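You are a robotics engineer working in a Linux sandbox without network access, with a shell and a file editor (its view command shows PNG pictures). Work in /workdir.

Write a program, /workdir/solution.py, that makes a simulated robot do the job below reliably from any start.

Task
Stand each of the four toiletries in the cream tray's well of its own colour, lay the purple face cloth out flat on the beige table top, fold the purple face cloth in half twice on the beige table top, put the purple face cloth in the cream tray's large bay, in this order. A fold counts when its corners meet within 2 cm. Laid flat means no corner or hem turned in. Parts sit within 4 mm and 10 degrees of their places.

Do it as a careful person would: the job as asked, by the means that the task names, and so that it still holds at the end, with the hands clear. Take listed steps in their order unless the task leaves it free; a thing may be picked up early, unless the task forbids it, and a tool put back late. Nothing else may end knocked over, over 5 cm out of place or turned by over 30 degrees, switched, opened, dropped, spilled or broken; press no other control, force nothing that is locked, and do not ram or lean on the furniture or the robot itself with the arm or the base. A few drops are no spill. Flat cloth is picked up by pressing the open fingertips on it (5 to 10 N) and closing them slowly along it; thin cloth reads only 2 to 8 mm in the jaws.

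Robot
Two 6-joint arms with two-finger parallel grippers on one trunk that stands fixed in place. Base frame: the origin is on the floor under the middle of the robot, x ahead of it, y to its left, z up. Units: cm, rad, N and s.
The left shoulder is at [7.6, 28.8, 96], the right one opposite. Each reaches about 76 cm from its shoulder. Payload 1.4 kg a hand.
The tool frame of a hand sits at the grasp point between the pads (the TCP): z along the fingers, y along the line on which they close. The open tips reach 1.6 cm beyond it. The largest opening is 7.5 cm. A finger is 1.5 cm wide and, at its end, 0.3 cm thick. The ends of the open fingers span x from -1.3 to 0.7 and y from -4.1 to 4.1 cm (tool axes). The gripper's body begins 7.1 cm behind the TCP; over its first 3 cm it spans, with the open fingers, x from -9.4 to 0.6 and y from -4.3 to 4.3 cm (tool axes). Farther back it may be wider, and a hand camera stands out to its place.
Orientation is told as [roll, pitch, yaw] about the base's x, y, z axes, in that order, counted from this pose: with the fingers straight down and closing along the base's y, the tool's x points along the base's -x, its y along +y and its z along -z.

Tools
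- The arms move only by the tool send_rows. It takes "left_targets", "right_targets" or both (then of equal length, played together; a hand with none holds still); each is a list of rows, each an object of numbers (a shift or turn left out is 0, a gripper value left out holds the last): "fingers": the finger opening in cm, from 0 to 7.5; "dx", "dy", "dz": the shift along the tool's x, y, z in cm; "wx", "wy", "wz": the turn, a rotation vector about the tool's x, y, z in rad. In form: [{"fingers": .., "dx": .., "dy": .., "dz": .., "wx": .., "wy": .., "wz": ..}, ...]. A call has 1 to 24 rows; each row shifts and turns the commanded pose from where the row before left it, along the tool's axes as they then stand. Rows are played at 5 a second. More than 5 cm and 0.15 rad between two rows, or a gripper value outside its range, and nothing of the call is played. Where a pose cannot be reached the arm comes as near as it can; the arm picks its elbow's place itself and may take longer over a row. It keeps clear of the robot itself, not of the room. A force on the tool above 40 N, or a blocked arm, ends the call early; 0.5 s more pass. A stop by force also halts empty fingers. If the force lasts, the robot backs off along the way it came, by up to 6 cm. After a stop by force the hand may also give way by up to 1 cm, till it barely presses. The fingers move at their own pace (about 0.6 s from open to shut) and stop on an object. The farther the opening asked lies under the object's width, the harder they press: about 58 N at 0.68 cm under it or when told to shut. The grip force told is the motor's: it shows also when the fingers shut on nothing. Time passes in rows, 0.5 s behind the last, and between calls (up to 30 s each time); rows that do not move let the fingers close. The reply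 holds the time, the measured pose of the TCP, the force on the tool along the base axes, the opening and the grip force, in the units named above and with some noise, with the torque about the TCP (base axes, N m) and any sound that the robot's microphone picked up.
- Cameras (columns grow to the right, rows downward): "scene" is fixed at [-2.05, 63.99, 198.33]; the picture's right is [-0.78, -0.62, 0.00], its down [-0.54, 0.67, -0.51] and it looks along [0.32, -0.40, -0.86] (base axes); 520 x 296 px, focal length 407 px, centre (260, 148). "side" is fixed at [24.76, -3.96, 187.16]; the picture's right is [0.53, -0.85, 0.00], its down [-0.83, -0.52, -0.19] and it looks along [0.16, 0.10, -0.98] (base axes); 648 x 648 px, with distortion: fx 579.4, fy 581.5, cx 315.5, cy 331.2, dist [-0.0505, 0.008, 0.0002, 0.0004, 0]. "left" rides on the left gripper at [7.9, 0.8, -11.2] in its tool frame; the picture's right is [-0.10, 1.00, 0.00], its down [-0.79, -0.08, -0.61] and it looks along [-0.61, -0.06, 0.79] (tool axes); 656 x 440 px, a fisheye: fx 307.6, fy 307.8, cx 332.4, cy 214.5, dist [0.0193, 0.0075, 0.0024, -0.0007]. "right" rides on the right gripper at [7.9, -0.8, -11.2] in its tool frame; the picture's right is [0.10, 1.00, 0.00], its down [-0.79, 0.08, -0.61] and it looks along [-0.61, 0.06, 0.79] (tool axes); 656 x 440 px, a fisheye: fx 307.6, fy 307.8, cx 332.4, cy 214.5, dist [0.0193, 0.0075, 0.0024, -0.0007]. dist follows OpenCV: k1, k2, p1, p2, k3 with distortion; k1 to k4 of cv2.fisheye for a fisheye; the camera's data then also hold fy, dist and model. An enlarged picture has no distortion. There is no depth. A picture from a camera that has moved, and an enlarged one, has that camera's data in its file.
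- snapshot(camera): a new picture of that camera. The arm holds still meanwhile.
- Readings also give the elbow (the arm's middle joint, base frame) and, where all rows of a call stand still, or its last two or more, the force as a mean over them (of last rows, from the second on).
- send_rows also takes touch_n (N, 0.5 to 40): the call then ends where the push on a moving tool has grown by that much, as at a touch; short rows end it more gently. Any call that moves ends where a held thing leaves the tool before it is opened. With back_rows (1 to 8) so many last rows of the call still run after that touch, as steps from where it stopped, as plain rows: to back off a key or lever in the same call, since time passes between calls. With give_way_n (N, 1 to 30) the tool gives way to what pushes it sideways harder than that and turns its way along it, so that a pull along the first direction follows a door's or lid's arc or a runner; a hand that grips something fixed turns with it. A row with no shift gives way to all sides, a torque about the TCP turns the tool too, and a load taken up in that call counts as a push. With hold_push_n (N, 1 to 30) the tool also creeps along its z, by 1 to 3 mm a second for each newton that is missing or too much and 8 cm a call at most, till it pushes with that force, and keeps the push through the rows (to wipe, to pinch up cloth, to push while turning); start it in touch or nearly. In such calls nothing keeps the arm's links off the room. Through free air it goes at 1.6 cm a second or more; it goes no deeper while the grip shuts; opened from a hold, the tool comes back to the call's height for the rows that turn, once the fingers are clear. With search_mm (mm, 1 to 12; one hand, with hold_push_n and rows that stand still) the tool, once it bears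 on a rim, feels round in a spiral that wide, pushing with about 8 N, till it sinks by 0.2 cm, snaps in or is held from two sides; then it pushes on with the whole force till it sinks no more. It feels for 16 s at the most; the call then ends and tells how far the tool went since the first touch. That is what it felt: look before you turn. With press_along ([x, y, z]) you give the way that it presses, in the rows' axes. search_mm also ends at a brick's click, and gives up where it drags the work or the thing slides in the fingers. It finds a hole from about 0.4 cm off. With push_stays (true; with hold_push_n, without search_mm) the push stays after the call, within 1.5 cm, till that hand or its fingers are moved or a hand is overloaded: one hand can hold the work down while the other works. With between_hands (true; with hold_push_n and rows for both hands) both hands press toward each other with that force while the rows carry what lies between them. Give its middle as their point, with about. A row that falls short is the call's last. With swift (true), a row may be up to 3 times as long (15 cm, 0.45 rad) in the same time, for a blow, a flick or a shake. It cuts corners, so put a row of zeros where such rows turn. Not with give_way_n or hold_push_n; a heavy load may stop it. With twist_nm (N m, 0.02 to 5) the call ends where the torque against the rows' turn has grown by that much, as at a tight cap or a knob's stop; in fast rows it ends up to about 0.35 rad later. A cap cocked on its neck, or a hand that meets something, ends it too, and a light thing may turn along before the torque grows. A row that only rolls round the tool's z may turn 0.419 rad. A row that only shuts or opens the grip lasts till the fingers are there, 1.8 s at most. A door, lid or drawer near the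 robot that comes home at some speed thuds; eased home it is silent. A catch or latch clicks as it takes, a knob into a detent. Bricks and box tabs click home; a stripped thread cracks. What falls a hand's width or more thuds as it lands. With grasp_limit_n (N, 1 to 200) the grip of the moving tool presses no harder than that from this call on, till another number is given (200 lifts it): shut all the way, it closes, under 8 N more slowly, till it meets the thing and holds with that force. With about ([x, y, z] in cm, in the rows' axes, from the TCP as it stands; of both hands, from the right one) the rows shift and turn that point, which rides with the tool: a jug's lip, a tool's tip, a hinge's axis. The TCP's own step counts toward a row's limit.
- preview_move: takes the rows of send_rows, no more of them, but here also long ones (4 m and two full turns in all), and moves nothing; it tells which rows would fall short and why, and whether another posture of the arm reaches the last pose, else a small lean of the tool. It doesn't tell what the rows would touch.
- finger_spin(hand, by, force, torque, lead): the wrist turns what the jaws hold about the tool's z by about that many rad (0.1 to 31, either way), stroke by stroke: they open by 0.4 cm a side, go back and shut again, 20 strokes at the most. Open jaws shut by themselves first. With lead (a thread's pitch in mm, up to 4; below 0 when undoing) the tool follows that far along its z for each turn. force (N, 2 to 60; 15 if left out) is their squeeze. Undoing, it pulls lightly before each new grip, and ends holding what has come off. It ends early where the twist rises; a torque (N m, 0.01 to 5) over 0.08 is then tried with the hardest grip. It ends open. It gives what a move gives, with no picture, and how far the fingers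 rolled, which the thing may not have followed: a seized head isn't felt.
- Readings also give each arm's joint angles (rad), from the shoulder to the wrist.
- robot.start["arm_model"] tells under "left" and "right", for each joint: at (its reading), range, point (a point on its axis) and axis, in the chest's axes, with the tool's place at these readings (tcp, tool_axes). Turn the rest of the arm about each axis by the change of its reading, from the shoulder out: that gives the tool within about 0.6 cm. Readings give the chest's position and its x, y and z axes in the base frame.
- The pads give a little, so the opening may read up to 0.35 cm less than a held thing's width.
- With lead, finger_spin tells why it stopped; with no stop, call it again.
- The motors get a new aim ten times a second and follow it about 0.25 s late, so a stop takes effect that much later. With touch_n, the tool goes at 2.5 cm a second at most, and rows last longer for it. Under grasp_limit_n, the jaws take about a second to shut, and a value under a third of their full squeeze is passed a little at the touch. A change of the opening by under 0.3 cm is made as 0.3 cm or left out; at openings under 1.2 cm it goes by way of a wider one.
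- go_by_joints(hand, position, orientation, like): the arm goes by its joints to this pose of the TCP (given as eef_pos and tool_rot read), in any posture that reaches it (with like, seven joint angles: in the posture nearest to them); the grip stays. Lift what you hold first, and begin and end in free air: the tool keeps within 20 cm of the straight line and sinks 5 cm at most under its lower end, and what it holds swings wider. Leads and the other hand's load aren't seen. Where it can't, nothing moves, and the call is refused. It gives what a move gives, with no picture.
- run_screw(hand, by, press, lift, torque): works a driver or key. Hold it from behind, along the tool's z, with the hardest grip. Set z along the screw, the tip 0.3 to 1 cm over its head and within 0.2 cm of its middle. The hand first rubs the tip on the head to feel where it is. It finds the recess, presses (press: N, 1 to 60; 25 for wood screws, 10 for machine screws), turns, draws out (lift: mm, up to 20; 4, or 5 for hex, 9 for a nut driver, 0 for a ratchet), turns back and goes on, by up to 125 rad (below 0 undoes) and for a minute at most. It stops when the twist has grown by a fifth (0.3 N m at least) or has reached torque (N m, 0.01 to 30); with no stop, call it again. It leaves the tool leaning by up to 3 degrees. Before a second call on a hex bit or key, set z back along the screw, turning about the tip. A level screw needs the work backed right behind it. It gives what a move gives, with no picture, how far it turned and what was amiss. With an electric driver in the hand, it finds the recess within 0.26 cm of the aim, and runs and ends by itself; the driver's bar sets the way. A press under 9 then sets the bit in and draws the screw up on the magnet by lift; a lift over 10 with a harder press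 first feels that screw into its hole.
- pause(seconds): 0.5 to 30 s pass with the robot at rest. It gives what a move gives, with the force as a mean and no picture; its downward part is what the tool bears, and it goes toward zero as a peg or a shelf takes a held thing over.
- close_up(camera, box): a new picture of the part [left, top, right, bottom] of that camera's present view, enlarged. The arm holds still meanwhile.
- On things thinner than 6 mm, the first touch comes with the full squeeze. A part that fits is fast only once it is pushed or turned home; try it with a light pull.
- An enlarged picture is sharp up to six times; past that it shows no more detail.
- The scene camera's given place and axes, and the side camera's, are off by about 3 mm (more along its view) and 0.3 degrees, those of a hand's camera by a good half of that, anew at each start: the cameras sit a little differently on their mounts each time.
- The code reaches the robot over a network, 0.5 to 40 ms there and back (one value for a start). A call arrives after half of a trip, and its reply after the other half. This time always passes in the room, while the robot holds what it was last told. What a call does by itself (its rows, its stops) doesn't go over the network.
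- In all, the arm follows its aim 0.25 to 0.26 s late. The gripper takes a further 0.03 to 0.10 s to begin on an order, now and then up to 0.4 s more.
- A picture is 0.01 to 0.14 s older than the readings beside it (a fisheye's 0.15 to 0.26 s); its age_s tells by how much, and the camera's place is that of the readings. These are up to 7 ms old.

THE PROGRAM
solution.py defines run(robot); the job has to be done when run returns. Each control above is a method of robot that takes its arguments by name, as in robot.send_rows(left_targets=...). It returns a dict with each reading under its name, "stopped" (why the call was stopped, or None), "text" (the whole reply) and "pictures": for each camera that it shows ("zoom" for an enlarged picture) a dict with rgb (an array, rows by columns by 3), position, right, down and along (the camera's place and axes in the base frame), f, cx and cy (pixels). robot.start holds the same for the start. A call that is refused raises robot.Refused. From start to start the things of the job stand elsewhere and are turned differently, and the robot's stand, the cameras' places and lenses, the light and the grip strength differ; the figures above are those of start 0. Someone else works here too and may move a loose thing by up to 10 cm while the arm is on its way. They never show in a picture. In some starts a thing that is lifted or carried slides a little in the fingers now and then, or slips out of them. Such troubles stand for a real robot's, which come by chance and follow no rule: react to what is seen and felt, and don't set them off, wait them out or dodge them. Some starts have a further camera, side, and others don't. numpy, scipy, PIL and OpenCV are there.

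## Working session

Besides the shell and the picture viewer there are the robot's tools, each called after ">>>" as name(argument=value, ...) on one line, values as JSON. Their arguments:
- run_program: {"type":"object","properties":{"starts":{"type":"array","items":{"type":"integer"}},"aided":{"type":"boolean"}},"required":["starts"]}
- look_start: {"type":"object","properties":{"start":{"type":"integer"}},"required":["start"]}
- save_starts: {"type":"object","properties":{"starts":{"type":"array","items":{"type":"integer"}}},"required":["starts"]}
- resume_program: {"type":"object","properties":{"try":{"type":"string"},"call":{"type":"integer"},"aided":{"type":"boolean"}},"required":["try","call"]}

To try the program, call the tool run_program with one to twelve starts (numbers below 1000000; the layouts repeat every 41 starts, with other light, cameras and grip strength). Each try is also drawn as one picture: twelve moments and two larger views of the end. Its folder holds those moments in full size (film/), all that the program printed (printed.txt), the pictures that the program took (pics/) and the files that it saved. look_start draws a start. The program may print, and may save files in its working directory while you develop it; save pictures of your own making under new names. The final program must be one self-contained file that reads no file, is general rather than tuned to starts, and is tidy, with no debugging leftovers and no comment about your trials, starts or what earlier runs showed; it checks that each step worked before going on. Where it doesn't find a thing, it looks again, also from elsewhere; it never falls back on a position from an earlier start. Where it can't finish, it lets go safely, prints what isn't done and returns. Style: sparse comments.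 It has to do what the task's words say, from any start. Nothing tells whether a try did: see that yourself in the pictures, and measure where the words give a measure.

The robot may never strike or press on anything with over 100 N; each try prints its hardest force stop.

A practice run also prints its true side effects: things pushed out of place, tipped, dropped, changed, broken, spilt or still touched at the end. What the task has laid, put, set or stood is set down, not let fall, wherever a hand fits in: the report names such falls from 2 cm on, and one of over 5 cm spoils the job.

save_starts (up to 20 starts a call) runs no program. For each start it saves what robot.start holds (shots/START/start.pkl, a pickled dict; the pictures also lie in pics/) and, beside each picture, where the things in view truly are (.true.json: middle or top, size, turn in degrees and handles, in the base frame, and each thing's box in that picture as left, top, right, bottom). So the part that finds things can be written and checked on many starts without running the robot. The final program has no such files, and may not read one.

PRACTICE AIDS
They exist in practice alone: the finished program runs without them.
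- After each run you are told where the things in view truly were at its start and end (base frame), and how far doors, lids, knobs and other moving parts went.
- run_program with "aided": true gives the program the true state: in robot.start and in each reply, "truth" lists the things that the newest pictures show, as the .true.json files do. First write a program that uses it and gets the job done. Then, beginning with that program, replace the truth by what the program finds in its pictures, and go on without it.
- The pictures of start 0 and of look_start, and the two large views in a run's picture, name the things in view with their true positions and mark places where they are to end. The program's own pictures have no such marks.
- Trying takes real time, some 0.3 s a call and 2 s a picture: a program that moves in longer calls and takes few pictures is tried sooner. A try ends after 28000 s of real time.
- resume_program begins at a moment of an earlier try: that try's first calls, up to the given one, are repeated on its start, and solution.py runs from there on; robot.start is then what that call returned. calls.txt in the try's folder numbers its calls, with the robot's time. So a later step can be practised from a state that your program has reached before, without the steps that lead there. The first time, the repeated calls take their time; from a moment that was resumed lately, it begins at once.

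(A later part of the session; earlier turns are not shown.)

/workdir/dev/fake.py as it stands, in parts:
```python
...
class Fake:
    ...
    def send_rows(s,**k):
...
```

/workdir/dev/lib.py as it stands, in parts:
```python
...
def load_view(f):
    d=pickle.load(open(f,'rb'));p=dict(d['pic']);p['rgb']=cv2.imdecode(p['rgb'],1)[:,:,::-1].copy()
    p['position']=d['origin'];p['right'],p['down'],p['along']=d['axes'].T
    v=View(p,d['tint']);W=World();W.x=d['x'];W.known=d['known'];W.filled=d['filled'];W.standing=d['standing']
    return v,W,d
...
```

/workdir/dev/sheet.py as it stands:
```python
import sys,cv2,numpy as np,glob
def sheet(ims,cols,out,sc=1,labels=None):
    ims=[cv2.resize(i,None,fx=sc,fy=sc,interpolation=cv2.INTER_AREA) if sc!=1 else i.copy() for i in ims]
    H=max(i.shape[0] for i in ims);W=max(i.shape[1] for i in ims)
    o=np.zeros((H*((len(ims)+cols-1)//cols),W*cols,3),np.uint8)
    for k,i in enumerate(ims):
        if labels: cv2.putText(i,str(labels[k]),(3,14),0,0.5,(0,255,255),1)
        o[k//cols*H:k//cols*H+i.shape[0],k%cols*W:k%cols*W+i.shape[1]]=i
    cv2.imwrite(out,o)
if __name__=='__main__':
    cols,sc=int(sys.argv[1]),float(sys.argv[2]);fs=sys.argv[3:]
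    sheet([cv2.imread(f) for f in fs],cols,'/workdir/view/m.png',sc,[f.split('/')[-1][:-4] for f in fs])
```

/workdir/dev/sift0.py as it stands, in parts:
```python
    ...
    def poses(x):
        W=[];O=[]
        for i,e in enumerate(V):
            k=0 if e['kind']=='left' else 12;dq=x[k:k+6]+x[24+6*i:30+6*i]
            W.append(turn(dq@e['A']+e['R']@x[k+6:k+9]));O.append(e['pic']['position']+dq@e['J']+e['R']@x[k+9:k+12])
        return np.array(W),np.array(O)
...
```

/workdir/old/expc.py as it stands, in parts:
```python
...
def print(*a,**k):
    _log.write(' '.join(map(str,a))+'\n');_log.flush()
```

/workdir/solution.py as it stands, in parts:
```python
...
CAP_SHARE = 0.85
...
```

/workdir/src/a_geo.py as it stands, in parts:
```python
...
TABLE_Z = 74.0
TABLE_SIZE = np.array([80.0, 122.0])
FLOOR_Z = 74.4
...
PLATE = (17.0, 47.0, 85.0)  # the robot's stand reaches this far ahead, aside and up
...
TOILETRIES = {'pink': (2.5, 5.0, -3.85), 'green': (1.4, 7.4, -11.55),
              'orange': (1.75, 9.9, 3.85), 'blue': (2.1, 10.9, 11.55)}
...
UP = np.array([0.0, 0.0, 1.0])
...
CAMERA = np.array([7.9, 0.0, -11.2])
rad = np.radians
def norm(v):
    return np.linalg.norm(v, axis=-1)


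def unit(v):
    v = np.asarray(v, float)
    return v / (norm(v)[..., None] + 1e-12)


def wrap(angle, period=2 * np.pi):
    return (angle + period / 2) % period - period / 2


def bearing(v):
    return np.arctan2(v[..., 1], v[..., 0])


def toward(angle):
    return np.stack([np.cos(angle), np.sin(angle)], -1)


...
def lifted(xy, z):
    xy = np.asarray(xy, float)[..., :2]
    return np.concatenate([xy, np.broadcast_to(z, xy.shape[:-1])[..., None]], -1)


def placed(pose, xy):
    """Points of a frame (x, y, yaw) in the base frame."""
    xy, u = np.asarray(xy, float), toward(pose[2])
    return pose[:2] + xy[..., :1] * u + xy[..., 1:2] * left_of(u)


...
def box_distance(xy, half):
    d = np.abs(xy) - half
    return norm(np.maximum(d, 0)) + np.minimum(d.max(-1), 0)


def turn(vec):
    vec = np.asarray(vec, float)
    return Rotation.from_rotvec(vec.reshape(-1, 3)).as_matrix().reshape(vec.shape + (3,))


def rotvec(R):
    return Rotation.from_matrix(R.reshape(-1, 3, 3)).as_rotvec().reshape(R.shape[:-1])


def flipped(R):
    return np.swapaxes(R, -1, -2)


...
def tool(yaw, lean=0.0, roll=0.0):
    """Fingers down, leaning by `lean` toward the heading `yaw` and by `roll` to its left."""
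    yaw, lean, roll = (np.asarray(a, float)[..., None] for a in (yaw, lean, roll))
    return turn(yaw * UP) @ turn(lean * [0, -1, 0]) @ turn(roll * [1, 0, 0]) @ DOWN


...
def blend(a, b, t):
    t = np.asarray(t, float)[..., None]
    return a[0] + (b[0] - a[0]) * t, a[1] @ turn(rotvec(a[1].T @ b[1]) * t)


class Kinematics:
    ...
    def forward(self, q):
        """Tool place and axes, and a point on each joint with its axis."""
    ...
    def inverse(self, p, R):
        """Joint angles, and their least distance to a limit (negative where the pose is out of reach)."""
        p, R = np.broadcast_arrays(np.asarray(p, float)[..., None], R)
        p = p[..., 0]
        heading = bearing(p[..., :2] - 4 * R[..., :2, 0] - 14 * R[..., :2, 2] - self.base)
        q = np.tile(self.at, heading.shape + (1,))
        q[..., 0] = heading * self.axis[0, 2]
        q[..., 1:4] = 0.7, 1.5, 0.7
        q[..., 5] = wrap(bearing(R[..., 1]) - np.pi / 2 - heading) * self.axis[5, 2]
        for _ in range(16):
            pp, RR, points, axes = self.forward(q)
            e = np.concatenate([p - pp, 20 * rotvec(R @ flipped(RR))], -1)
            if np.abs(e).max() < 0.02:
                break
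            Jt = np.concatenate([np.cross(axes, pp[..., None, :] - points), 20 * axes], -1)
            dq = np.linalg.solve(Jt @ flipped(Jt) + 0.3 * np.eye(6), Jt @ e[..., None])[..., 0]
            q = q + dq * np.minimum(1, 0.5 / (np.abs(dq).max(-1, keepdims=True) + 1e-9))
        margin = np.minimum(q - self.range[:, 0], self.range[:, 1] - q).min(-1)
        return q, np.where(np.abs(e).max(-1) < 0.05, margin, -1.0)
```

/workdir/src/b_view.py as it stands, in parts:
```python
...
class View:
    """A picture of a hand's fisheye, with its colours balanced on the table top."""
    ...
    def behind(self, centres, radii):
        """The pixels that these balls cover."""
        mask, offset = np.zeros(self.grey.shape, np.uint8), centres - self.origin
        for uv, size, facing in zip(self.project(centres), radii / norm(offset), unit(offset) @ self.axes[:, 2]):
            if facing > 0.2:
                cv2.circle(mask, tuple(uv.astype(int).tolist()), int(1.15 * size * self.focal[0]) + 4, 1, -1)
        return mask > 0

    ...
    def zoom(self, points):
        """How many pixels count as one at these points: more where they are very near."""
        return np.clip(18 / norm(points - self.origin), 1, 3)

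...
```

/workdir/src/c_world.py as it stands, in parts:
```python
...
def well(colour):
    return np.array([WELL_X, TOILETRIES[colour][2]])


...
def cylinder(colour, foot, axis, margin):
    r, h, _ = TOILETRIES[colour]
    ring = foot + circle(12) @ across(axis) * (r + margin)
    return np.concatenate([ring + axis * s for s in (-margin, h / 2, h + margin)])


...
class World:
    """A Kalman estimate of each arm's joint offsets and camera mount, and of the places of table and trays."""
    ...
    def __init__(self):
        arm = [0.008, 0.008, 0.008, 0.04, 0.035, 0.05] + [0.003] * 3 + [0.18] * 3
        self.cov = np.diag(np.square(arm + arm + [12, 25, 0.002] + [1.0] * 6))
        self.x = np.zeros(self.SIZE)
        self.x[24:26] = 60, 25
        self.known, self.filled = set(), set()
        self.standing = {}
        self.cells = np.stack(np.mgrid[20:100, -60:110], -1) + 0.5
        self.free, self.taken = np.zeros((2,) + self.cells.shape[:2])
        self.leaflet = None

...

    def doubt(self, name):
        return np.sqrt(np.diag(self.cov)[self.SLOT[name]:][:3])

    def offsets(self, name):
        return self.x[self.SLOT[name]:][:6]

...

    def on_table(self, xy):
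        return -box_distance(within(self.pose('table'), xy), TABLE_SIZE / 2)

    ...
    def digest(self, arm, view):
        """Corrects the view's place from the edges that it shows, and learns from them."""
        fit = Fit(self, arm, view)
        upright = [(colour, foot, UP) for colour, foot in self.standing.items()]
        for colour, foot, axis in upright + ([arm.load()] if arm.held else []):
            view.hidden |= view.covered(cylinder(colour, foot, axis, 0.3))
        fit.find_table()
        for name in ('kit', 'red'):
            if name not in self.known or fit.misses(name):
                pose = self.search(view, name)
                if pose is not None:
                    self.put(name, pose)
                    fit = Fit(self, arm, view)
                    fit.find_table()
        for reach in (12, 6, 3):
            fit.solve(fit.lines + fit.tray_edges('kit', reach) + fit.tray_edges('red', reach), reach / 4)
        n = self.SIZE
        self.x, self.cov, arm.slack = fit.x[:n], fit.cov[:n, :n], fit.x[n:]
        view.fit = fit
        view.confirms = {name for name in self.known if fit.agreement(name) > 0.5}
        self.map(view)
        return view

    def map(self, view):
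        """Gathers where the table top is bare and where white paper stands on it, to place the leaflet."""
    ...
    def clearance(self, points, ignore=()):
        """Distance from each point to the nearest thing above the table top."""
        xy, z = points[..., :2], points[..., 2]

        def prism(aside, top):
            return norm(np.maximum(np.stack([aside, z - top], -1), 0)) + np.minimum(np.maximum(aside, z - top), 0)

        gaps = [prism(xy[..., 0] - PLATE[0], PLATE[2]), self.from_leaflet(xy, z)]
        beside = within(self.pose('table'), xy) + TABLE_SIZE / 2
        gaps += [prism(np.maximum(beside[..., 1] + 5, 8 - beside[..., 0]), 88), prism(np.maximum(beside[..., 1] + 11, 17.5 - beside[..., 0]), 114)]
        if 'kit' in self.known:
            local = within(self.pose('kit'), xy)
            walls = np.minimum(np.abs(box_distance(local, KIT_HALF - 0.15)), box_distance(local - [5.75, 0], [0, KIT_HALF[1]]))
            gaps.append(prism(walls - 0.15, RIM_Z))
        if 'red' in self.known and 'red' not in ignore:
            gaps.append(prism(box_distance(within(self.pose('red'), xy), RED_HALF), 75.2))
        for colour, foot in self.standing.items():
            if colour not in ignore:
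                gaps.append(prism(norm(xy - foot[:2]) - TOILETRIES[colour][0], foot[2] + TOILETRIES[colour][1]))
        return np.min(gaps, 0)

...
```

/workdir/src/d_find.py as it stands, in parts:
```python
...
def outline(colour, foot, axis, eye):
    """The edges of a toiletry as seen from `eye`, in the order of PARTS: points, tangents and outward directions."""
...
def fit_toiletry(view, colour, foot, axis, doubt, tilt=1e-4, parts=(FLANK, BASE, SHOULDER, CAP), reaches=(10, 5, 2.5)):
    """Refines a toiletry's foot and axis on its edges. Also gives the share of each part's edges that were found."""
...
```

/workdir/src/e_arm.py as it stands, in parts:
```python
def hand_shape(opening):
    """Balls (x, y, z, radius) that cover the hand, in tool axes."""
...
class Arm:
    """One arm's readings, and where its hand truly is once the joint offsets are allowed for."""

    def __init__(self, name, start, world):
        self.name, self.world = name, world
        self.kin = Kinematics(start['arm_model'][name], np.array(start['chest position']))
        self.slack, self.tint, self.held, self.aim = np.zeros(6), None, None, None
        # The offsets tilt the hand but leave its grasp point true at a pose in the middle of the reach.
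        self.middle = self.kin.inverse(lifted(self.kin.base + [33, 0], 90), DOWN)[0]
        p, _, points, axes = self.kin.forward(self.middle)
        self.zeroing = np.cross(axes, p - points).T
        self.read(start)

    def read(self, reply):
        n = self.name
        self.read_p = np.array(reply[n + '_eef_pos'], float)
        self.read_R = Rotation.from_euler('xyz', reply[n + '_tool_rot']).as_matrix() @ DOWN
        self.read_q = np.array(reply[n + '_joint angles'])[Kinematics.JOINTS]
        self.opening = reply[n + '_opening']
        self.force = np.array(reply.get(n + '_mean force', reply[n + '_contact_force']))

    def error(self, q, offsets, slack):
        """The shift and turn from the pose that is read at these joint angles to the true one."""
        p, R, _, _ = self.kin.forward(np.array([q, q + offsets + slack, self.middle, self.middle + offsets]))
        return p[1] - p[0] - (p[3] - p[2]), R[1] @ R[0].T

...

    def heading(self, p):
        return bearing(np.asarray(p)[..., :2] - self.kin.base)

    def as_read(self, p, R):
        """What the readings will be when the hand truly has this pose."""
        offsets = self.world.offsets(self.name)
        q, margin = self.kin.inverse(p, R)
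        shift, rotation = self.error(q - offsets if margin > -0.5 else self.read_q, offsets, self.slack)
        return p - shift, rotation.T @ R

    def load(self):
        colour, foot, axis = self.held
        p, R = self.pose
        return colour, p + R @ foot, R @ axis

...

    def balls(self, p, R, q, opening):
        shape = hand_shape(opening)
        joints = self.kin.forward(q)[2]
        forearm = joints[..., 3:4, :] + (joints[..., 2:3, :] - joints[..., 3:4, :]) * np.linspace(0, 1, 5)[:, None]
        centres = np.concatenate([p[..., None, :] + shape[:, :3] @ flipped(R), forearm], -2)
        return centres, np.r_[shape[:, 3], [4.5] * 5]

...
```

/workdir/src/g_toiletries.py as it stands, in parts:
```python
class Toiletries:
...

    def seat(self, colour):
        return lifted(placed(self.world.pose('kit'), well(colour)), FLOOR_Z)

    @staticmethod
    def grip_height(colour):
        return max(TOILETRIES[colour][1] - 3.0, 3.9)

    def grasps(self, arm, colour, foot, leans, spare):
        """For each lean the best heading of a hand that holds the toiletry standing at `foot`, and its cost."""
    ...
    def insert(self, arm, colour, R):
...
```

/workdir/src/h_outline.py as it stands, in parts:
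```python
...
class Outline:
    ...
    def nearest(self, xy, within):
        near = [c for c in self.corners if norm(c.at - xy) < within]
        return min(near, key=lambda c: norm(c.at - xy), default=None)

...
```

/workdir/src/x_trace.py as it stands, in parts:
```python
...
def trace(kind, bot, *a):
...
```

```bash
cd /workdir && python3 - <<'EOF'
p='src/e_arm.py';s=open(p).read()
s=s.replace('''        p, R, _, _ = self.kin.forward(np.array([q, q + offsets + slack, self.middle, self.middle + offsets]))''','''        true = q + offsets + slack + self.sag(q) - self.middle_sag
        p, R, _, _ = self.kin.forward(np.array([q, true, self.middle, self.middle + offsets]))''')
s=s.replace('''        self.zeroing = np.cross(axes, p - points).T
''','''        self.zeroing, self.middle_sag = np.cross(axes, p - points).T, self.sag(self.middle)
''')
s=s.replace('''    def error(self,''','''    def sag(self, q):
        """How far the hand's weight bends each joint."""
        p, R, points, axes = self.kin.forward(q)
        return self.GIVE * (np.cross(UP, p + R @ [-2, 0, -13] - points) * axes).sum(1)

    def error(self,''')
s=s.replace('''once the joint offsets are allowed for."""
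''','''once the joint offsets are allowed for."""
    GIVE = np.array([0, 0.24, 0.17, 0.45, 1.2, 0]) / 1000
''')
open(p,'w').write(s)
EOF
cat > dev/shape.py <<'EOF'
exec(open('/workdir/dev/lib.py').read())
NAMES = dict(blue='shower gel bottle', orange='shampoo bottle', pink='hand cream jar', green='deodorant stick')
D={c:[] for c in NAMES}
for run in sys.argv[1:]:
  for f in sorted(glob.glob('runs/%s/v*.pkl'%run)):
    d=pickle.load(open(f,'rb'))
    if len(d['filled'])==4:continue
    v,W,d=load_view(f);T=d['T']
    for c,m in NAMES.items():
        t=np.array(T[m]['centre'])-[0,0,TOILETRIES[c][1]/2]
        if norm(t-v.origin)>32 or c in W.filled or T[m].get('tilt',0)>1 or t[2]>74.6:continue
        foot,_,sh=fit_toiletry(v,c,t,UP,(1,1,.01),1e-4,reaches=(10,6,5))
        if sh.min()<.45:continue
        uv,ok,e=v.dbg;P,_,out=outline(c,foot,UP,v.origin);e=e*v.zoom(P)*norm(P-v.origin)/v.focal[0]
        m=lambda k:np.median(e[ok&k]) if (ok&k).any() else np.nan
        back=(out@unit(v.origin-foot))<0
        D[c].append([m(PARTS==0),m(PARTS==1),m(PARTS==2),m((PARTS==3)&back),m((PARTS==3)&~back),(foot-t)[:2]@unit((t-v.origin)[:2])])
for c in D:print(c,len(D[c]),np.nanmedian(D[c],0).round(2),np.nanstd(D[c],0).round(2))
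EOF
python3 dev/shape.py 017_start{6,10,11,12,28,36} 016_start{5,12,13,27}; python3 - <<'EOF'
import pickle
d=pickle.load(open('/workdir/runs/017_start10/v009.pkl','rb'))
for n in ['shower gel bottle','shampoo bottle','hand cream jar','deodorant stick']:print(d['T'][n])
EOF
```

```text
blue 10 [ 0.01 -0.06 -0.02 -0.01  0.02  0.06] [0.03 0.03 0.02 0.03 0.02 0.2 ]
orange 11 [-0.02 -0.03 -0.01  0.    0.03  0.15] [0.01 0.02 0.02 0.04 0.05 0.14]
pink 15 [ 0.   -0.06 -0.03  0.04  0.04 -0.06] [0.01 0.02 0.02 0.02 0.01 0.3 ]
green 0 nan nan
{'name': 'shower gel bottle', 'centre': [38.7, -31.9, 79.8], 'size': [4.2, 4.2, 10.9], 'yaw': -73.0, 'tilt': 0, 'foot_top_z': [74.4, 85.3]}
{'name': 'shampoo bottle', 'centre': [36.4, -24.3, 79.3], 'size': [3.5, 3.5, 9.9], 'yaw': -73.0, 'tilt': 0, 'foot_top_z': [74.4, 84.3]}
{'name': 'hand cream jar', 'centre': [28.7, -26.6, 76.9], 'size': [5.0, 5.0, 5.0], 'yaw': -73.0, 'tilt': 0, 'foot_top_z': [74.4, 79.4]}
{'name': 'deodorant stick', 'centre': [31.0, -34.3, 78.1], 'size': [2.8, 2.8, 7.4], 'yaw': -73.0, 'tilt': 0, 'foot_top_z': [74.4, 81.8]}
numpy/lib/_nanfunctions_impl.py:1214: RuntimeWarning: Mean of empty slice
  return np.nanmean(a, axis, out=out, keepdims=keepdims)
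numpy/lib/_nanfunctions_impl.py:2015: RuntimeWarning: Degrees of freedom <= 0 for slice.
  var = nanvar(a, axis=axis, dtype=dtype, out=out, ddof=ddof,
```

```bash
cd /workdir && sed -i 's/if sh.min()<.45:continue/if sh[:3].min()<.3:continue/; s/reaches=(10,6,5))/reaches=(10,8,8),parts=(0,1,2,3))/' dev/shape.py && for h in 1.4 1.6 1.8; do sed "s/^D={/CAP_HEIGHT=$h;D={/" dev/shape.py > /tmp/s.py; python3 /tmp/s.py 017_start{6,10,11,12,28,36} 016_start{5,12,13,27} 2>/dev/null | grep green; done
```

```text
green 1 [-0.03 -0.08 -0.04  0.04  0.08 -0.12] [0. 0. 0. 0. 0. 0.]
green 7 [-0.01 -0.04  0.01 -0.1   0.13  0.33] [0.02 0.02 0.02 0.03 0.03 0.14]
green 4 [-0.01 -0.01  0.07 -0.16  0.16  0.31] [0.02 0.02 0.02 0.05 0.04 0.13]
```

```bash
cd /workdir && grep -vE " look " runs/016_start5/log.txt | sed -n '5,32p' | cut -c1-210; ls runs/016_start5 runs/016_start5/film
```

```text
 18.2   send 11 [('l', 16, [40.9, 23.86, 97.84], 7.51, [-1.0, 0.0, -1.0]), ('r', 16, [28.57, -28.87, 98.0], 7.51, [1.0, 1.0, 0.0])] 
 18.2 found {'pink': array([ 27.5 , -17.83,  74.39]), 'orange': array([ 35.55, -17.45,  74.36]), 'green': array([ 27.74, -25.79,  74.39]), 'blue': array([ 35.77, -25.52,  74.38])} [75.4 38.5  0. ]
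 18.2 carry pink left None
 25.2   send 14 [('r', 19, [16.09, -46.05, 98.96], 7.51, [-0.0, 3.0, -2.0])] 
 29.8   send 15 [('l', 20, [27.43, -17.87, 83.25], 7.51, [1.0, -2.0, 1.0])] 
 29.8 TROUBLE the pink one is not where it was
 31.2   send 17 [('l', 2, [27.78, -17.72, 87.1], 7.51, [-4.0, 9.0, -1.0])] 
 36.6   send 18 [('l', 24, [31.64, 42.79, 98.64], 7.51, [-1.0, -1.0, -2.0])] 
 38.4   send 19 [('l', 6, [16.61, 46.1, 98.84], 7.51, [2.0, 5.0, 4.0])] 
 42.8   send 20 [('r', 19, [30.2, -21.2, 97.99], 7.51, [-2.0, -1.0, -2.0])] 
 42.8 carry pink left None
 48.5   send 22 [('r', 16, [16.48, -45.89, 98.83], 7.51, [-2.0, 3.0, -2.0])] 
 53.9   send 23 [('l', 24, [40.46, -1.97, 91.4], 7.51, [-6.0, 6.0, -2.0])] 
 56.4   send 24 [('l', 10, [27.42, -17.92, 83.67], 7.51, [1.0, -2.0, 2.0])] 
 58.4   send 26 [('l', 5, [27.72, -18.32, 78.16], 7.51, [-1.0, -1.0, 0.0])] 
 60.0   send 27 [('l', 4, [27.77, -18.29, 78.16], 4.85, [-2.0, 4.0, 1.0])] 
 65.2   send 28 [('l', 24, [55.8, 18.24, 91.53], 4.18, [0.0, -1.0, 1.0])] stopped in row 19 (left hand): the held thing left the tool; the commanded pose is now the measured one
 65.2 TROUBLE stopped on the way: stopped in row 19 (left hand): the held thing left the tool; the commanded pose is now the measured one
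 69.5   send 29 [('l', 19, [16.39, 46.17, 98.95], 4.18, [3.0, 2.0, 3.0])] 
runs/016_start5:
calls.txt
film
film.png
log.txt
pics
printed.txt
solution.py
v001.pkl
v002.pkl
v003.pkl
v004.pkl
v005.pkl
v006.pkl
v007.pkl
v008.pkl
v009.pkl
v010.pkl
v011.pkl

runs/016_start5/film:
00_0s.png
01_8s.png
02_13s.png
03_19s.png
04_25s.png
05_31s.png
06_43s.png
07_48s.png
08_54s.png
09_60s.png
10_65s.png
11_70s.png
```

```bash
cd /workdir && python3 dev/sheet.py 2 1.0 runs/016_start5/film/1[01]*.png; cat dev/sheet.py; cat runs/016_start5/printed.txt | tail -5
```

```text
import sys,cv2,numpy as np,glob
def sheet(ims,cols,out,sc=1,labels=None):
    ims=[cv2.resize(i,None,fx=sc,fy=sc,interpolation=cv2.INTER_AREA) if sc!=1 else i.copy() for i in ims]
    H=max(i.shape[0] for i in ims);W=max(i.shape[1] for i in ims)
    o=np.zeros((H*((len(ims)+cols-1)//cols),W*cols,3),np.uint8)
    for k,i in enumerate(ims):
        if labels: cv2.putText(i,str(labels[k]),(3,14),0,0.5,(0,255,255),1)
        o[k//cols*H:k//cols*H+i.shape[0],k%cols*W:k%cols*W+i.shape[1]]=i
    cv2.imwrite(out,o)
if __name__=='__main__':
    cols,sc=int(sys.argv[1]),float(sys.argv[2]);fs=sys.argv[3:]
    sheet([cv2.imread(f) for f in fs],cols,'/workdir/view/m.png',sc,[f.split('/')[-1][:-4] for f in fs])
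TROUBLE the pink one is not where it was
TROUBLE stopped on the way: stopped in row 19 (left hand): the held thing left the tool; the commanded pose is now the measured one
filled [] 69.5 29
```

View /workdir/view/m.png

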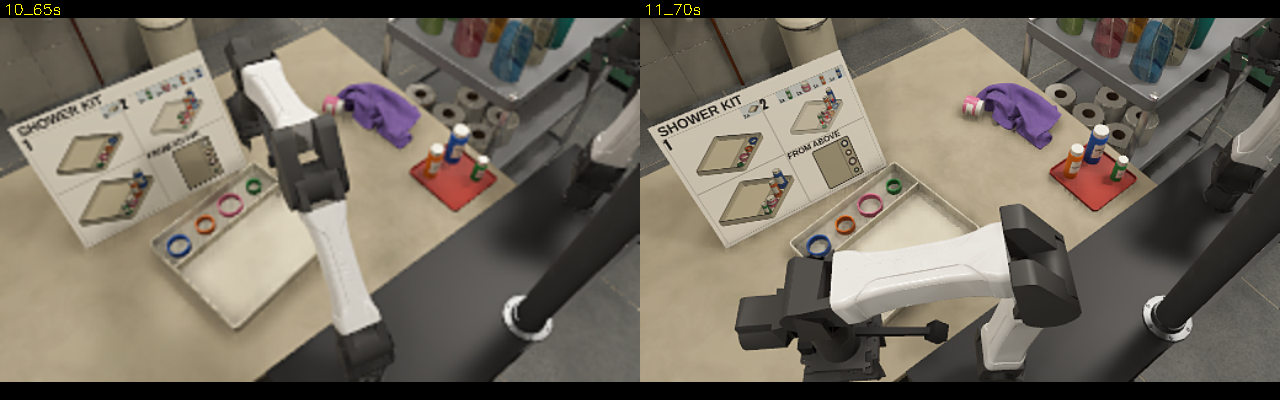

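```bash
cd /workdir
grep -vE " send | look " runs/024_start6/log.txt | cut -c1-260; echo; grep -vE " send | look " runs/019_start6/log.txt | cut -c1-260 | head -32
```

```text
305.0 OUTLINE 1 seen 1.0 area 0.53 open 0.52 [[28.9, 14.2, 75.4], [28.4, -14.1, 76.0], [27.2, -14.4, 74.6], [28.4, 15.1, 74.5]]
314.8 pressed [[3.04, 0.7], [-1.9, -0.03]] [ 2.5 -1.1 10.2] [[28.9, 14.2, 75.4], [28.4, -14.1, 76.0], [27.2, -14.4, 74.6], [28.3, 15.1, 74.5]]
316.2 scooped 2.52 [[2.32, 0.41], [-0.16, -0.04]] [ 1.5  1.8 10.1] [[29.1, 15.4, 75.3], [28.5, -13.1, 75.8], [27.4, -13.6, 74.6], [28.7, 16.2, 74.5]]
317.8 scooped 0.78 [[3.27, 0.35], [2.52, 0.15]] [-1.31  3.29 11.43] [[30.1, 15.1, 75.9], [28.5, -13.1, 75.8], [27.4, -13.6, 74.6], [30.1, 15.7, 74.4]]
321.1 [[29.9, 2.5, 87.2], [28.6, -13.2, 75.9], [27.4, -13.6, 74.6], [31.3, 4.7, 85.7]]
323.2 [[28.5, -10.5, 79.5], [28.4, -13.4, 75.8], [27.3, -13.9, 74.5], [29.1, -9.9, 79.4]]
323.2 tips [ 35.31 -10.73  77.13] [ 35.33 -10.79]
325.4 [[28.0, -15.3, 76.1], [27.9, -15.0, 75.5], [26.9, -15.3, 74.4], [28.0, -14.2, 76.5]]

277.9 OUTLINE 1 seen 1.0 area 1.0 open 0.97 [[57.3, 15.4, 74.7], [57.4, -14.4, 74.4], [28.1, -14.4, 74.6], [28.2, 14.5, 74.4]]
287.3  PINCH [('l', 0.23, [-0.1, -0.6, 74.4], [-1.0, -0.0, 7.0], -45, 20), ('r', 0.34, [-0.0, 0.8, 74.5], [-0.0, 1.0, 6.0], 45, 20)]
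287.3 empty []
287.3 [[ 56.2  13.6  74.6]
 [ 56.5 -12.6  74.3]
 [ 28.6 -14.6  74.6]
 [ 28.8  15.1  74.4]]
293.1 tips [(array([31.12, 12.92, 75.87]), array([31.03, 13.05])), (array([ 31.55, -13.17,  76.07]), array([ 31.29, -13.27]))] [[ 31.1  13.2  75.9]
 [ 31.5 -13.3  75.5]
 [ 27.2 -14.3  74.8]
 [ 28.3  15.   74.5]]
301.0 FOLDED 17
303.6 OUTLINE 6 seen 1.0 area 0.53 open 0.52 [[28.9, 14.2, 75.4], [28.4, -14.1, 76.0], [27.2, -14.4, 74.6], [28.4, 15.1, 74.5]]
303.6 box [[ 28.54  14.5 ]
 [ 27.56 -14.37]
 [ 42.68 -15.17]
 [ 44.08  14.65]]
314.8  PINCH [('r', 0.47, [0.2, 1.3, 74.3], [2.0, 1.0, 12.0], -2, 0)]
314.8 empty []
314.8 FILM 7 {'centre': [35.4, 0.0, 74.7], 'top_z': 76.5, 'own_corners': [[28.9, 14.2, 75.4], [30.1, -14.6, 76.5], [28.7, -12.3, 74.3], [28.4, 15.1, 74.5]], 'lies_open': 0.49}
317.7 FILM 8 {'centre': [35.4, 3.4, 76.4], 'top_z': 83.5, 'own_corners': [[29.0, 14.2, 75.4], [30.6, -1.6, 83.4], [29.9, -0.6, 80.4], [28.4, 15.1, 74.5]], 'lies_open': 0.33}
319.7 FILM 10 {'centre': [35.5, 6.1, 75.6], 'top_z': 80.4, 'own_corners': [[28.9, 14.2, 75.4], [30.8, 5.5, 80.0], [30.1, 6.3, 77.4], [28.4, 15.1, 74.5]], 'lies_open': 0.28}
321.5 FILM 12 {'centre': [35.2, 8.5, 75.3], 'top_z': 79.1, 'own_corners': [[29.2, 16.5, 75.4], [31.9, 9.4, 78.9], [30.9, 9.8, 77.6], [28.7, 17.4, 74.5]], 'lies_open': 0.27}
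321.5 tips [36.21 11.76 76.55] [36.21 12.07]
328.2 OUTLINE 14 seen 1.0 area 0.28 open 0.27 [[29.2, 16.5, 75.0], [30.3, 17.2, 75.2], [29.9, 14.5, 76.7], [28.8, 17.4, 74.5]]
328.2 FILM 15 {'centre': [35.3, 8.7, 75.2], 'top_z': 78.5, 'own_corners': [[29.2, 16.5, 75.0], [30.3, 17.2, 75.2], [29.9, 14.5, 76.7], [28.8, 17.4, 74.5]], 'lies_open': 0.27}
328.2 (array([[28.77, 17.09],
       [27.08,  2.09],
       [42.2 ,  0.6 ],
       [45.82, 15.26]]), array([0.23, 0.4 , 0.51, 2.02]))
```

```bash
cd /workdir && python3 - <<'EOF'
p='src/c_world.py';s=open(p).read()
s=s.replace("        self.standing = {}\n","        self.loose = {}\n")
s=s.replace('''    def doubt(self, name):
        return np.sqrt(np.diag(self.cov)[self.SLOT[name]:][:3])

''','')
s=s.replace('''    def on_table(self, xy):''','''    def seat(self, colour):
        return lifted(placed(self.pose('kit'), well(colour)), FLOOR_Z)

    def toiletries(self):
        """Foot and axis of each toiletry that is known and in no hand."""
        return {**self.loose, **{colour: (self.seat(colour), UP) for colour in self.filled}}

    def on_table(self, xy):''')
s=s.replace('''        upright = [(colour, foot, UP) for colour, foot in self.standing.items()]
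        for colour, foot, axis in upright + ([arm.load()] if arm.held else []):
''','''        for colour, foot, axis in [(c, *at) for c, at in self.toiletries().items()] + ([arm.load()] if arm.held else []):
''')
s=s.replace('''        for colour, foot in self.standing.items():
            if colour not in ignore:
                gaps.append(prism(norm(xy - foot[:2]) - TOILETRIES[colour][0], foot[2] + TOILETRIES[colour][1]))
''','''        for colour, (foot, axis) in self.toiletries().items():
            if colour not in ignore:
                (r, h, _), along = TOILETRIES[colour], (points - foot) @ axis
                gaps.append(box_distance(np.stack([norm(points - foot - along[..., None] * axis), along - h / 2], -1), [r, h / 2]))
''')
open(p,'w').write(s)

p='src/e_arm.py';s=open(p).read()
i=s.index('    def balls(self')
s=s[:i]+'''    def balls(self, q, opening):
        p, R, joints, _ = self.kin.forward(q)
        shape = hand_shape(opening)
        forearm = joints[..., 3:4, :] + (joints[..., 2:3, :] - joints[..., 3:4, :]) * np.linspace(0, 1, 5)[:, None]
        centres = np.concatenate([p[..., None, :] + shape[:, :3] @ flipped(R), forearm], -2)
        return centres, np.r_[shape[:, 3], [4.5] * 5]

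    def solve(self, p, R, elbow):
        """Joint angles for these poses, and which of them are within easy reach."""
        q, margin = self.kin.inverse(p, R)
        read = q - self.world.offsets(self.name)
        free = np.minimum(read - self.kin.range[:, 0], self.kin.range[:, 1] - read).min(-1)
        return q, (np.minimum(margin, free) > 0.04) & (q[..., 2] > elbow)

    def gaps(self, q, opening, ignore=(), flying=False):
        """The clearance of hand and forearm. When `flying`, the fingertips and the load must keep off the table too."""
        centres, radii = self.balls(q, opening)
        gaps = self.world.clearance(centres, ignore) - radii
        gaps = np.where((radii > 0.5) | flying, np.minimum(gaps, centres[..., 2] - radii - TABLE_Z), gaps).min(-1)
        stand = np.maximum(centres[..., 0] - PLATE[0], centres[..., 2] - PLATE[2]) - radii
        gaps = np.where(stand.min(-1) > 1.2, gaps, np.minimum(gaps, -1))
        if flying and self.held:
            p, R = self.kin.forward(q)[:2]
            hull = p[..., None, :] + cylinder(*self.held, 0) @ flipped(R)
            gaps = np.minimum(gaps, np.minimum(self.world.clearance(hull, ignore), hull[..., 2] - TABLE_Z - 1).min(-1))
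        return gaps

    def room(self, p, R, opening, ignore=(), elbow=0.8, flying=False):
        """The clearance at these poses; far below zero where they are out of easy reach."""
        q, good = self.solve(p, R, elbow)
        room = np.full(good.shape, -99.0)
        if good.any():
            room[good] = self.gaps(q[good], opening, ignore, flying)
        return room

    def column(self, q, levels):
        """Joint angles that raise the hand from `q` to each level, drawn in and leaned out only as the reach demands."""
        p, R = self.kin.forward(q)[:2]
        pull, lean = (a.ravel() for a in np.meshgrid([0, 0.7, 1.5, 2.5, 4, 6, 8, 11, 14, 18], rad([0, 6, 14, 25])))
        out = lifted(toward(self.heading(p)), 0)
        raised, good = self.solve(lifted(p - pull[:, None] * out, 0) + levels[:, None, None] * UP,
                                  turn(lean[:, None] * np.cross(out, UP)) @ R, 0.7)
        best = np.where(good, pull + 25 * lean, np.inf).argmin(1)
        column = [q]
        for k, level in enumerate(levels):
            column.append(raised[k, best[k]] if level > p[2] + 0.3 and good[k].any() else column[-1])
        return np.array(column[1:])

    def route(self, p, R, opening, step):
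        """Poses that lead to the goal as low as there is room for; None if every way is blocked."""
        goal, margin = self.kin.inverse(p, R)
        if margin < -0.05:
            return None
        levels = min(self.pose[0][2], p[2]) + np.array([0, 1.2, 2.5, 4, 5.5, 7.5, 9.5, 12, 14.5, 17, 20, 23])
        ends = [self.column(q, np.minimum(levels, 103)) for q in (self.kin.nearest(*self.pose, self.read_q), goal)]
        tucked = [np.tile(self.kin.inverse(lifted(self.kin.base + 15 * toward(a), 99), tool(a))[0], (len(levels), 1))
                  for a in (self.heading(self.pose[0]), self.heading(p))]
        for stops in (ends, ends[:1] + tucked + ends[1:]):
            grid = np.concatenate([np.linspace(a, b, 2 + int(np.abs(b - a).max() / 0.035))[:-1] for a, b in zip(stops, stops[1:])] + [ends[1][None]])
            places, axes = self.kin.forward(grid)[:2]
            way = cheapest_way(places, self.gaps(grid, opening, flying=True), 0.04 if self.held else 0.004)
            if way:
                return thinned([(places[node], axes[node]) for node in way[:-1]] + [(p, R)], step)
        return None


def cheapest_way(places, gaps, dread):
    """Nodes (stage, level) through a grid of hand places, from the foot of its first column to the foot of its last."""
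    risk = np.maximum(2.6 - gaps, 0) ** 2 + dread * (places[..., 2] - TABLE_Z) + 1e6 * (gaps < 0.25)
    climb = [0.25 * (places[i, :, 2] - places[i, 0, 2]) + np.cumsum(np.maximum(min(gaps[i, 0], 0.5) - 0.3 - gaps[i], 0)) * fear
             for i, fear in ((0, 100), (-1, 1e6))]
    total, came = climb[0] + np.minimum(risk[0], 30), []
    levels = np.arange(len(total))
    for stage in risk[1:]:
        options = total + np.where(np.abs(levels[:, None] - levels) > 1, np.inf, 0.15 * np.abs(levels[:, None] - levels))
        came.append(options.argmin(1))
        total = options.min(1) + stage
    total += climb[1]
    if total.min() > 1e5:
        return None
    way = [total.argmin()]
    for before in came[::-1]:
        way.insert(0, before[way[0]])
    return [(0, k) for k in range(way[0])] + list(enumerate(way)) + [(len(came), k) for k in range(way[-1] - 1, -1, -1)]


def rows_between(a, b, step):
    return max(norm(b[0] - a[0]) / step, norm(rotvec(a[1].T @ b[1])) / 0.14)


def thinned(poses, step):
    """Leaves out the poses that one straight row passes anyway."""
    kept = poses[:1]
    for pose, following in zip(poses[1:], poses[2:]):
        stray = norm(np.cross(pose[0] - kept[-1][0], unit(following[0] - kept[-1][0])))
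        if rows_between(kept[-1], following, step) > 0.97 or stray > 0.4:
            kept.append(pose)
    return kept[1:] + poses[-1:]
'''
open(p,'w').write(s)

p='src/a_geo.py';s=open(p).read()
s=s.replace('''        q[..., 5] = wrap(bearing(R[..., 1]) - np.pi / 2 - heading) * self.axis[5, 2]
        for _ in range(16):''','''        q[..., 5] = wrap(bearing(R[..., 1]) - np.pi / 2 - heading) * self.axis[5, 2]
        q, error = self.refine(p, R, q, 16)
        margin = np.minimum(q - self.range[:, 0], self.range[:, 1] - q).min(-1)
        return q, np.where(error < 0.05, margin, -1.0)

    def refine(self, p, R, q, rounds):
        for _ in range(rounds):''')
s=s.replace('''        margin = np.minimum(q - self.range[:, 0], self.range[:, 1] - q).min(-1)
        return q, np.where(np.abs(e).max(-1) < 0.05, margin, -1.0)
''','''        return q, np.abs(e).max(-1)
''')
open(p,'w').write(s)
p='src/e_arm.py';s=open(p).read()
s=s.replace("self.kin.nearest(*self.pose, self.read_q)","self.joints()").replace('''    def heading(self, p):''','''    def joints(self):
        return self.kin.refine(*self.pose, self.read_q, 3)[0]

    def heading(self, p):''')
open(p,'w').write(s)
EOF
cat > src/f_bot.py <<'EOF'


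class Trouble(Exception):
    """A step did not work; the caller looks again and has another try."""


class Bot:
    """Moves the hands to true poses and takes corrected pictures."""

    def __init__(self, robot):
        self.robot, self.world = robot, World()
        self.left, self.right = self.arms = [Arm(n, robot.start, self.world) for n in ('left', 'right')]
        self.stopped, self.forced = None, False

    def other(self, arm):
        return self.right if arm is self.left else self.left

    def send(self, rows, **options):
        try:
            reply = self.robot.send_rows(**{arm.name + '_targets': r for arm, r in rows.items()}, **options)
        except self.robot.Refused as refusal:
            raise Trouble(f'refused: {refusal}')
        for arm in self.arms:
            arm.read(reply)
        self.stopped = reply['stopped'] or next((str(v) for k, v in reply.items() if 'out of reach' in k), None)
        self.forced = bool(reply['stopped']) and 'held thing' not in self.stopped
        trace('send', self, rows, reply)
        return self.stopped is None

    def play(self, paths, step=4.0, fingers=None, rest=0, press=False, **options):
        """Runs the hands together through lists of poses. With `press` the next move starts from this one's aim."""
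        aims = {arm: [arm.aim or (arm.read_p, arm.read_R)] + [arm.as_read(*pose) for pose in path] for arm, path in paths.items()}
        rows = {arm: [] for arm in aims}
        for i in range(max(map(len, aims.values())) - 1):
            legs = {arm: (a[min(i, len(a) - 1)], a[min(i + 1, len(a) - 1)]) for arm, a in aims.items()}
            need = max(rows_between(a, b, step) for a, b in legs.values())
            for arm, (a, b) in legs.items():
                p, R = blend(a, b, np.linspace(0, 1, math.ceil(need) + 1)) if need > 0.003 else ([], [])
                for k in range(len(p) - 1):
                    values = np.r_[R[k].T @ (p[k + 1] - p[k]), rotvec(R[k].T @ R[k + 1])]
                    rows[arm].append(dict(zip(('dx', 'dy', 'dz', 'wx', 'wy', 'wz'), values.tolist())))
        for arm, r in rows.items():
            r += [{} for _ in range(max(rest, not r))]
            if fingers is not None:
                r[0]['fingers'] = float(fingers)
            arm.aim = None
        for i in range(0, len(r), 24):
            if not self.send({arm: r[i:i + 24] for arm, r in rows.items()}, **options):
                return False
        for arm in aims:
            arm.aim = aims[arm][-1] if press else None
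        return True

    def move(self, arm, p, R=None, **options):
        return self.play({arm: [(np.asarray(p, float), arm.pose[1] if R is None else R)]}, **options)

    def rise(self, heights, **options):
        """Raises hands to these heights, {arm: z}."""
        paths = {}
        for arm, z in heights.items():
            levels = np.linspace(arm.pose[0][2], z, 2 + int(max(z - arm.pose[0][2], 0) / 2.4))[1:]
            paths[arm] = list(zip(*arm.kin.forward(arm.column(arm.joints(), levels))[:2]))
        return self.play(paths, **options)

    def grip(self, arms, opening, rest=1):
        self.send({arm: [{'fingers': float(opening)}] + [{} for _ in range(rest)] for arm in arms})

    def go(self, goals, fingers=None, rest=1):
        """Takes hands to poses in free air along planned ways; one after the other if they hinder each other."""
        def astray(arm):
            return norm(arm.pose[0] - goals[arm][0]) > 2.0 or norm(rotvec(arm.pose[1].T @ goals[arm][1])) > 0.15

        cramped = fingers is not None and any(arm.gaps(arm.joints(), fingers) < 1 and fingers > arm.opening + 0.3 for arm in goals)
        for attempt, arms in enumerate([list(goals)] + [[arm] for arm in goals] * 2):
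            if attempt and not astray(arms[0]):
                continue
            step = 3.0 if any(arm.held for arm in arms) else 4.6
            paths = {arm: arm.route(*goals[arm], max(arm.opening, 0 if cramped else fingers or 0), step) for arm in arms}
            for arm, path in paths.items():
                arm.slack = np.zeros(6)
                if path is None:
                    raise Trouble(f'no free way for the {arm.name} hand')
            self.play(paths, step, None if cramped else fingers, rest)
            if self.forced or any(arm.held and not arm.holds() for arm in arms):
                raise Trouble(f'stopped on the way: {self.stopped}')
        if any(astray(arm) for arm in goals):
            raise Trouble(f'a hand falls short: {self.stopped}')
        if cramped:
            self.grip(goals, fingers, 2)

    def settle(self, arm, p, R, within=0.1):
        """Repeats a short move till the soft joints have got there."""
        for _ in range(4):
            self.move(arm, p, R, step=2.5, rest=1)
            if norm(arm.pose[0] - p) < within or self.stopped:
                break

    def park(self, *arms):
        goals = {}
        for arm in arms:
            heading = 1.0 * np.sign(arm.kin.base[1])
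            p = lifted(arm.kin.base + 19 * toward(heading), 99.0)
            if norm(arm.pose[0] - p) > 3:
                goals[arm] = p, tool(heading)
        if goals:
            self.go(goals, rest=0)

    def make_way(self, arm, *places):
        other = self.other(arm)
        if any(np.sign(other.kin.base[1]) * (other.pose[0][1] - p[1]) < 32 for p in places):
            self.park(other)

    def look(self, arm):
        view = View(self.robot.snapshot(camera=arm.name)['pictures'][arm.name], arm.tint)
        arm.tint = view.tint
        other = self.other(arm)
        view.hidden |= view.behind(*other.balls(other.joints(), other.opening))
        self.world.digest(arm, view)
        trace('look', self, arm, view)
        return view

    def lookout(self, arm, target, turned=0.0, ahead=14.0, height=98.0):
        """A free pose whose camera has `target` in plain view, about `ahead` cm in front of it."""
        heading = arm.heading(target)
        yaw, lean, away, z = (a.ravel() for a in np.meshgrid(heading + turned + rad([0, -20, 20, -45, 45, -70, 70]), rad([0, 15, 30]),
                                                             [ahead, ahead + 6, ahead + 13, ahead + 21], [height, height - 4]))
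        R = tool(yaw, lean)
        p = lifted(target[:2] - toward(yaw) * (away + 20 * lean)[:, None], z) - (R @ CAMERA) * [1, 1, 0]
        cost = np.abs(yaw - heading - turned) + lean + (away - ahead) / 10 + (height - z) / 10
        cost[arm.room(p, R, 7.5, flying=True) < 2] = np.inf
        if not np.isfinite(cost.min()):
            raise Trouble(f'no place to look from for the {arm.name} hand')
        return p[cost.argmin()], R[cost.argmin()]

    def watch(self, targets, turned=0.0, ahead=14.0):
        """Views of places on the table, {arm: xy}."""
        goals = {arm: self.lookout(arm, np.asarray(xy, float), turned, ahead) for arm, xy in targets.items()}
        if len(goals) == 2 and norm(goals[self.left][0] - goals[self.right][0]) < 30:
            return [view for arm in goals for view in self.watch({arm: targets[arm]}, turned, ahead)]
        if len(goals) == 1:
            self.make_way(*goals.keys(), *(g[0] for g in goals.values()))
        self.go(goals, None if any(arm.held for arm in goals) else 7.5, rest=2)
        return [self.look(arm) for arm in goals]

    def scan(self, first=(), turned=0.0):
        """Views of the places `first`, then of all the table, one after another."""
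        right_edge = self.world.pose('table')[1] - TABLE_SIZE[1] / 2
        columns = right_edge + np.array([14, 36, 58, 80, 100])
        for x, y in [xy[:2] for xy in first] + [(38, y) for y in columns] + [(60, y) for y in columns[::-1]]:
            try:
                yield from self.watch({self.left if y > 3 else self.right: [x, y]}, turned)
            except Trouble:
                continue
EOF
python3 - <<'EOF'
p='/workdir/src/e_arm.py';s=open(p).read()
s=s.replace('''    def balls(self''','''    def holds(self):
        """Whether the fingers still have the toiletry, if only by its cap."""
        return self.opening > 2 * TOILETRIES[self.held[0]][0] * CAP_SHARE - 0.5

    def balls(self''')
open(p,'w').write(s)
EOF
```

```text
(no output)
```

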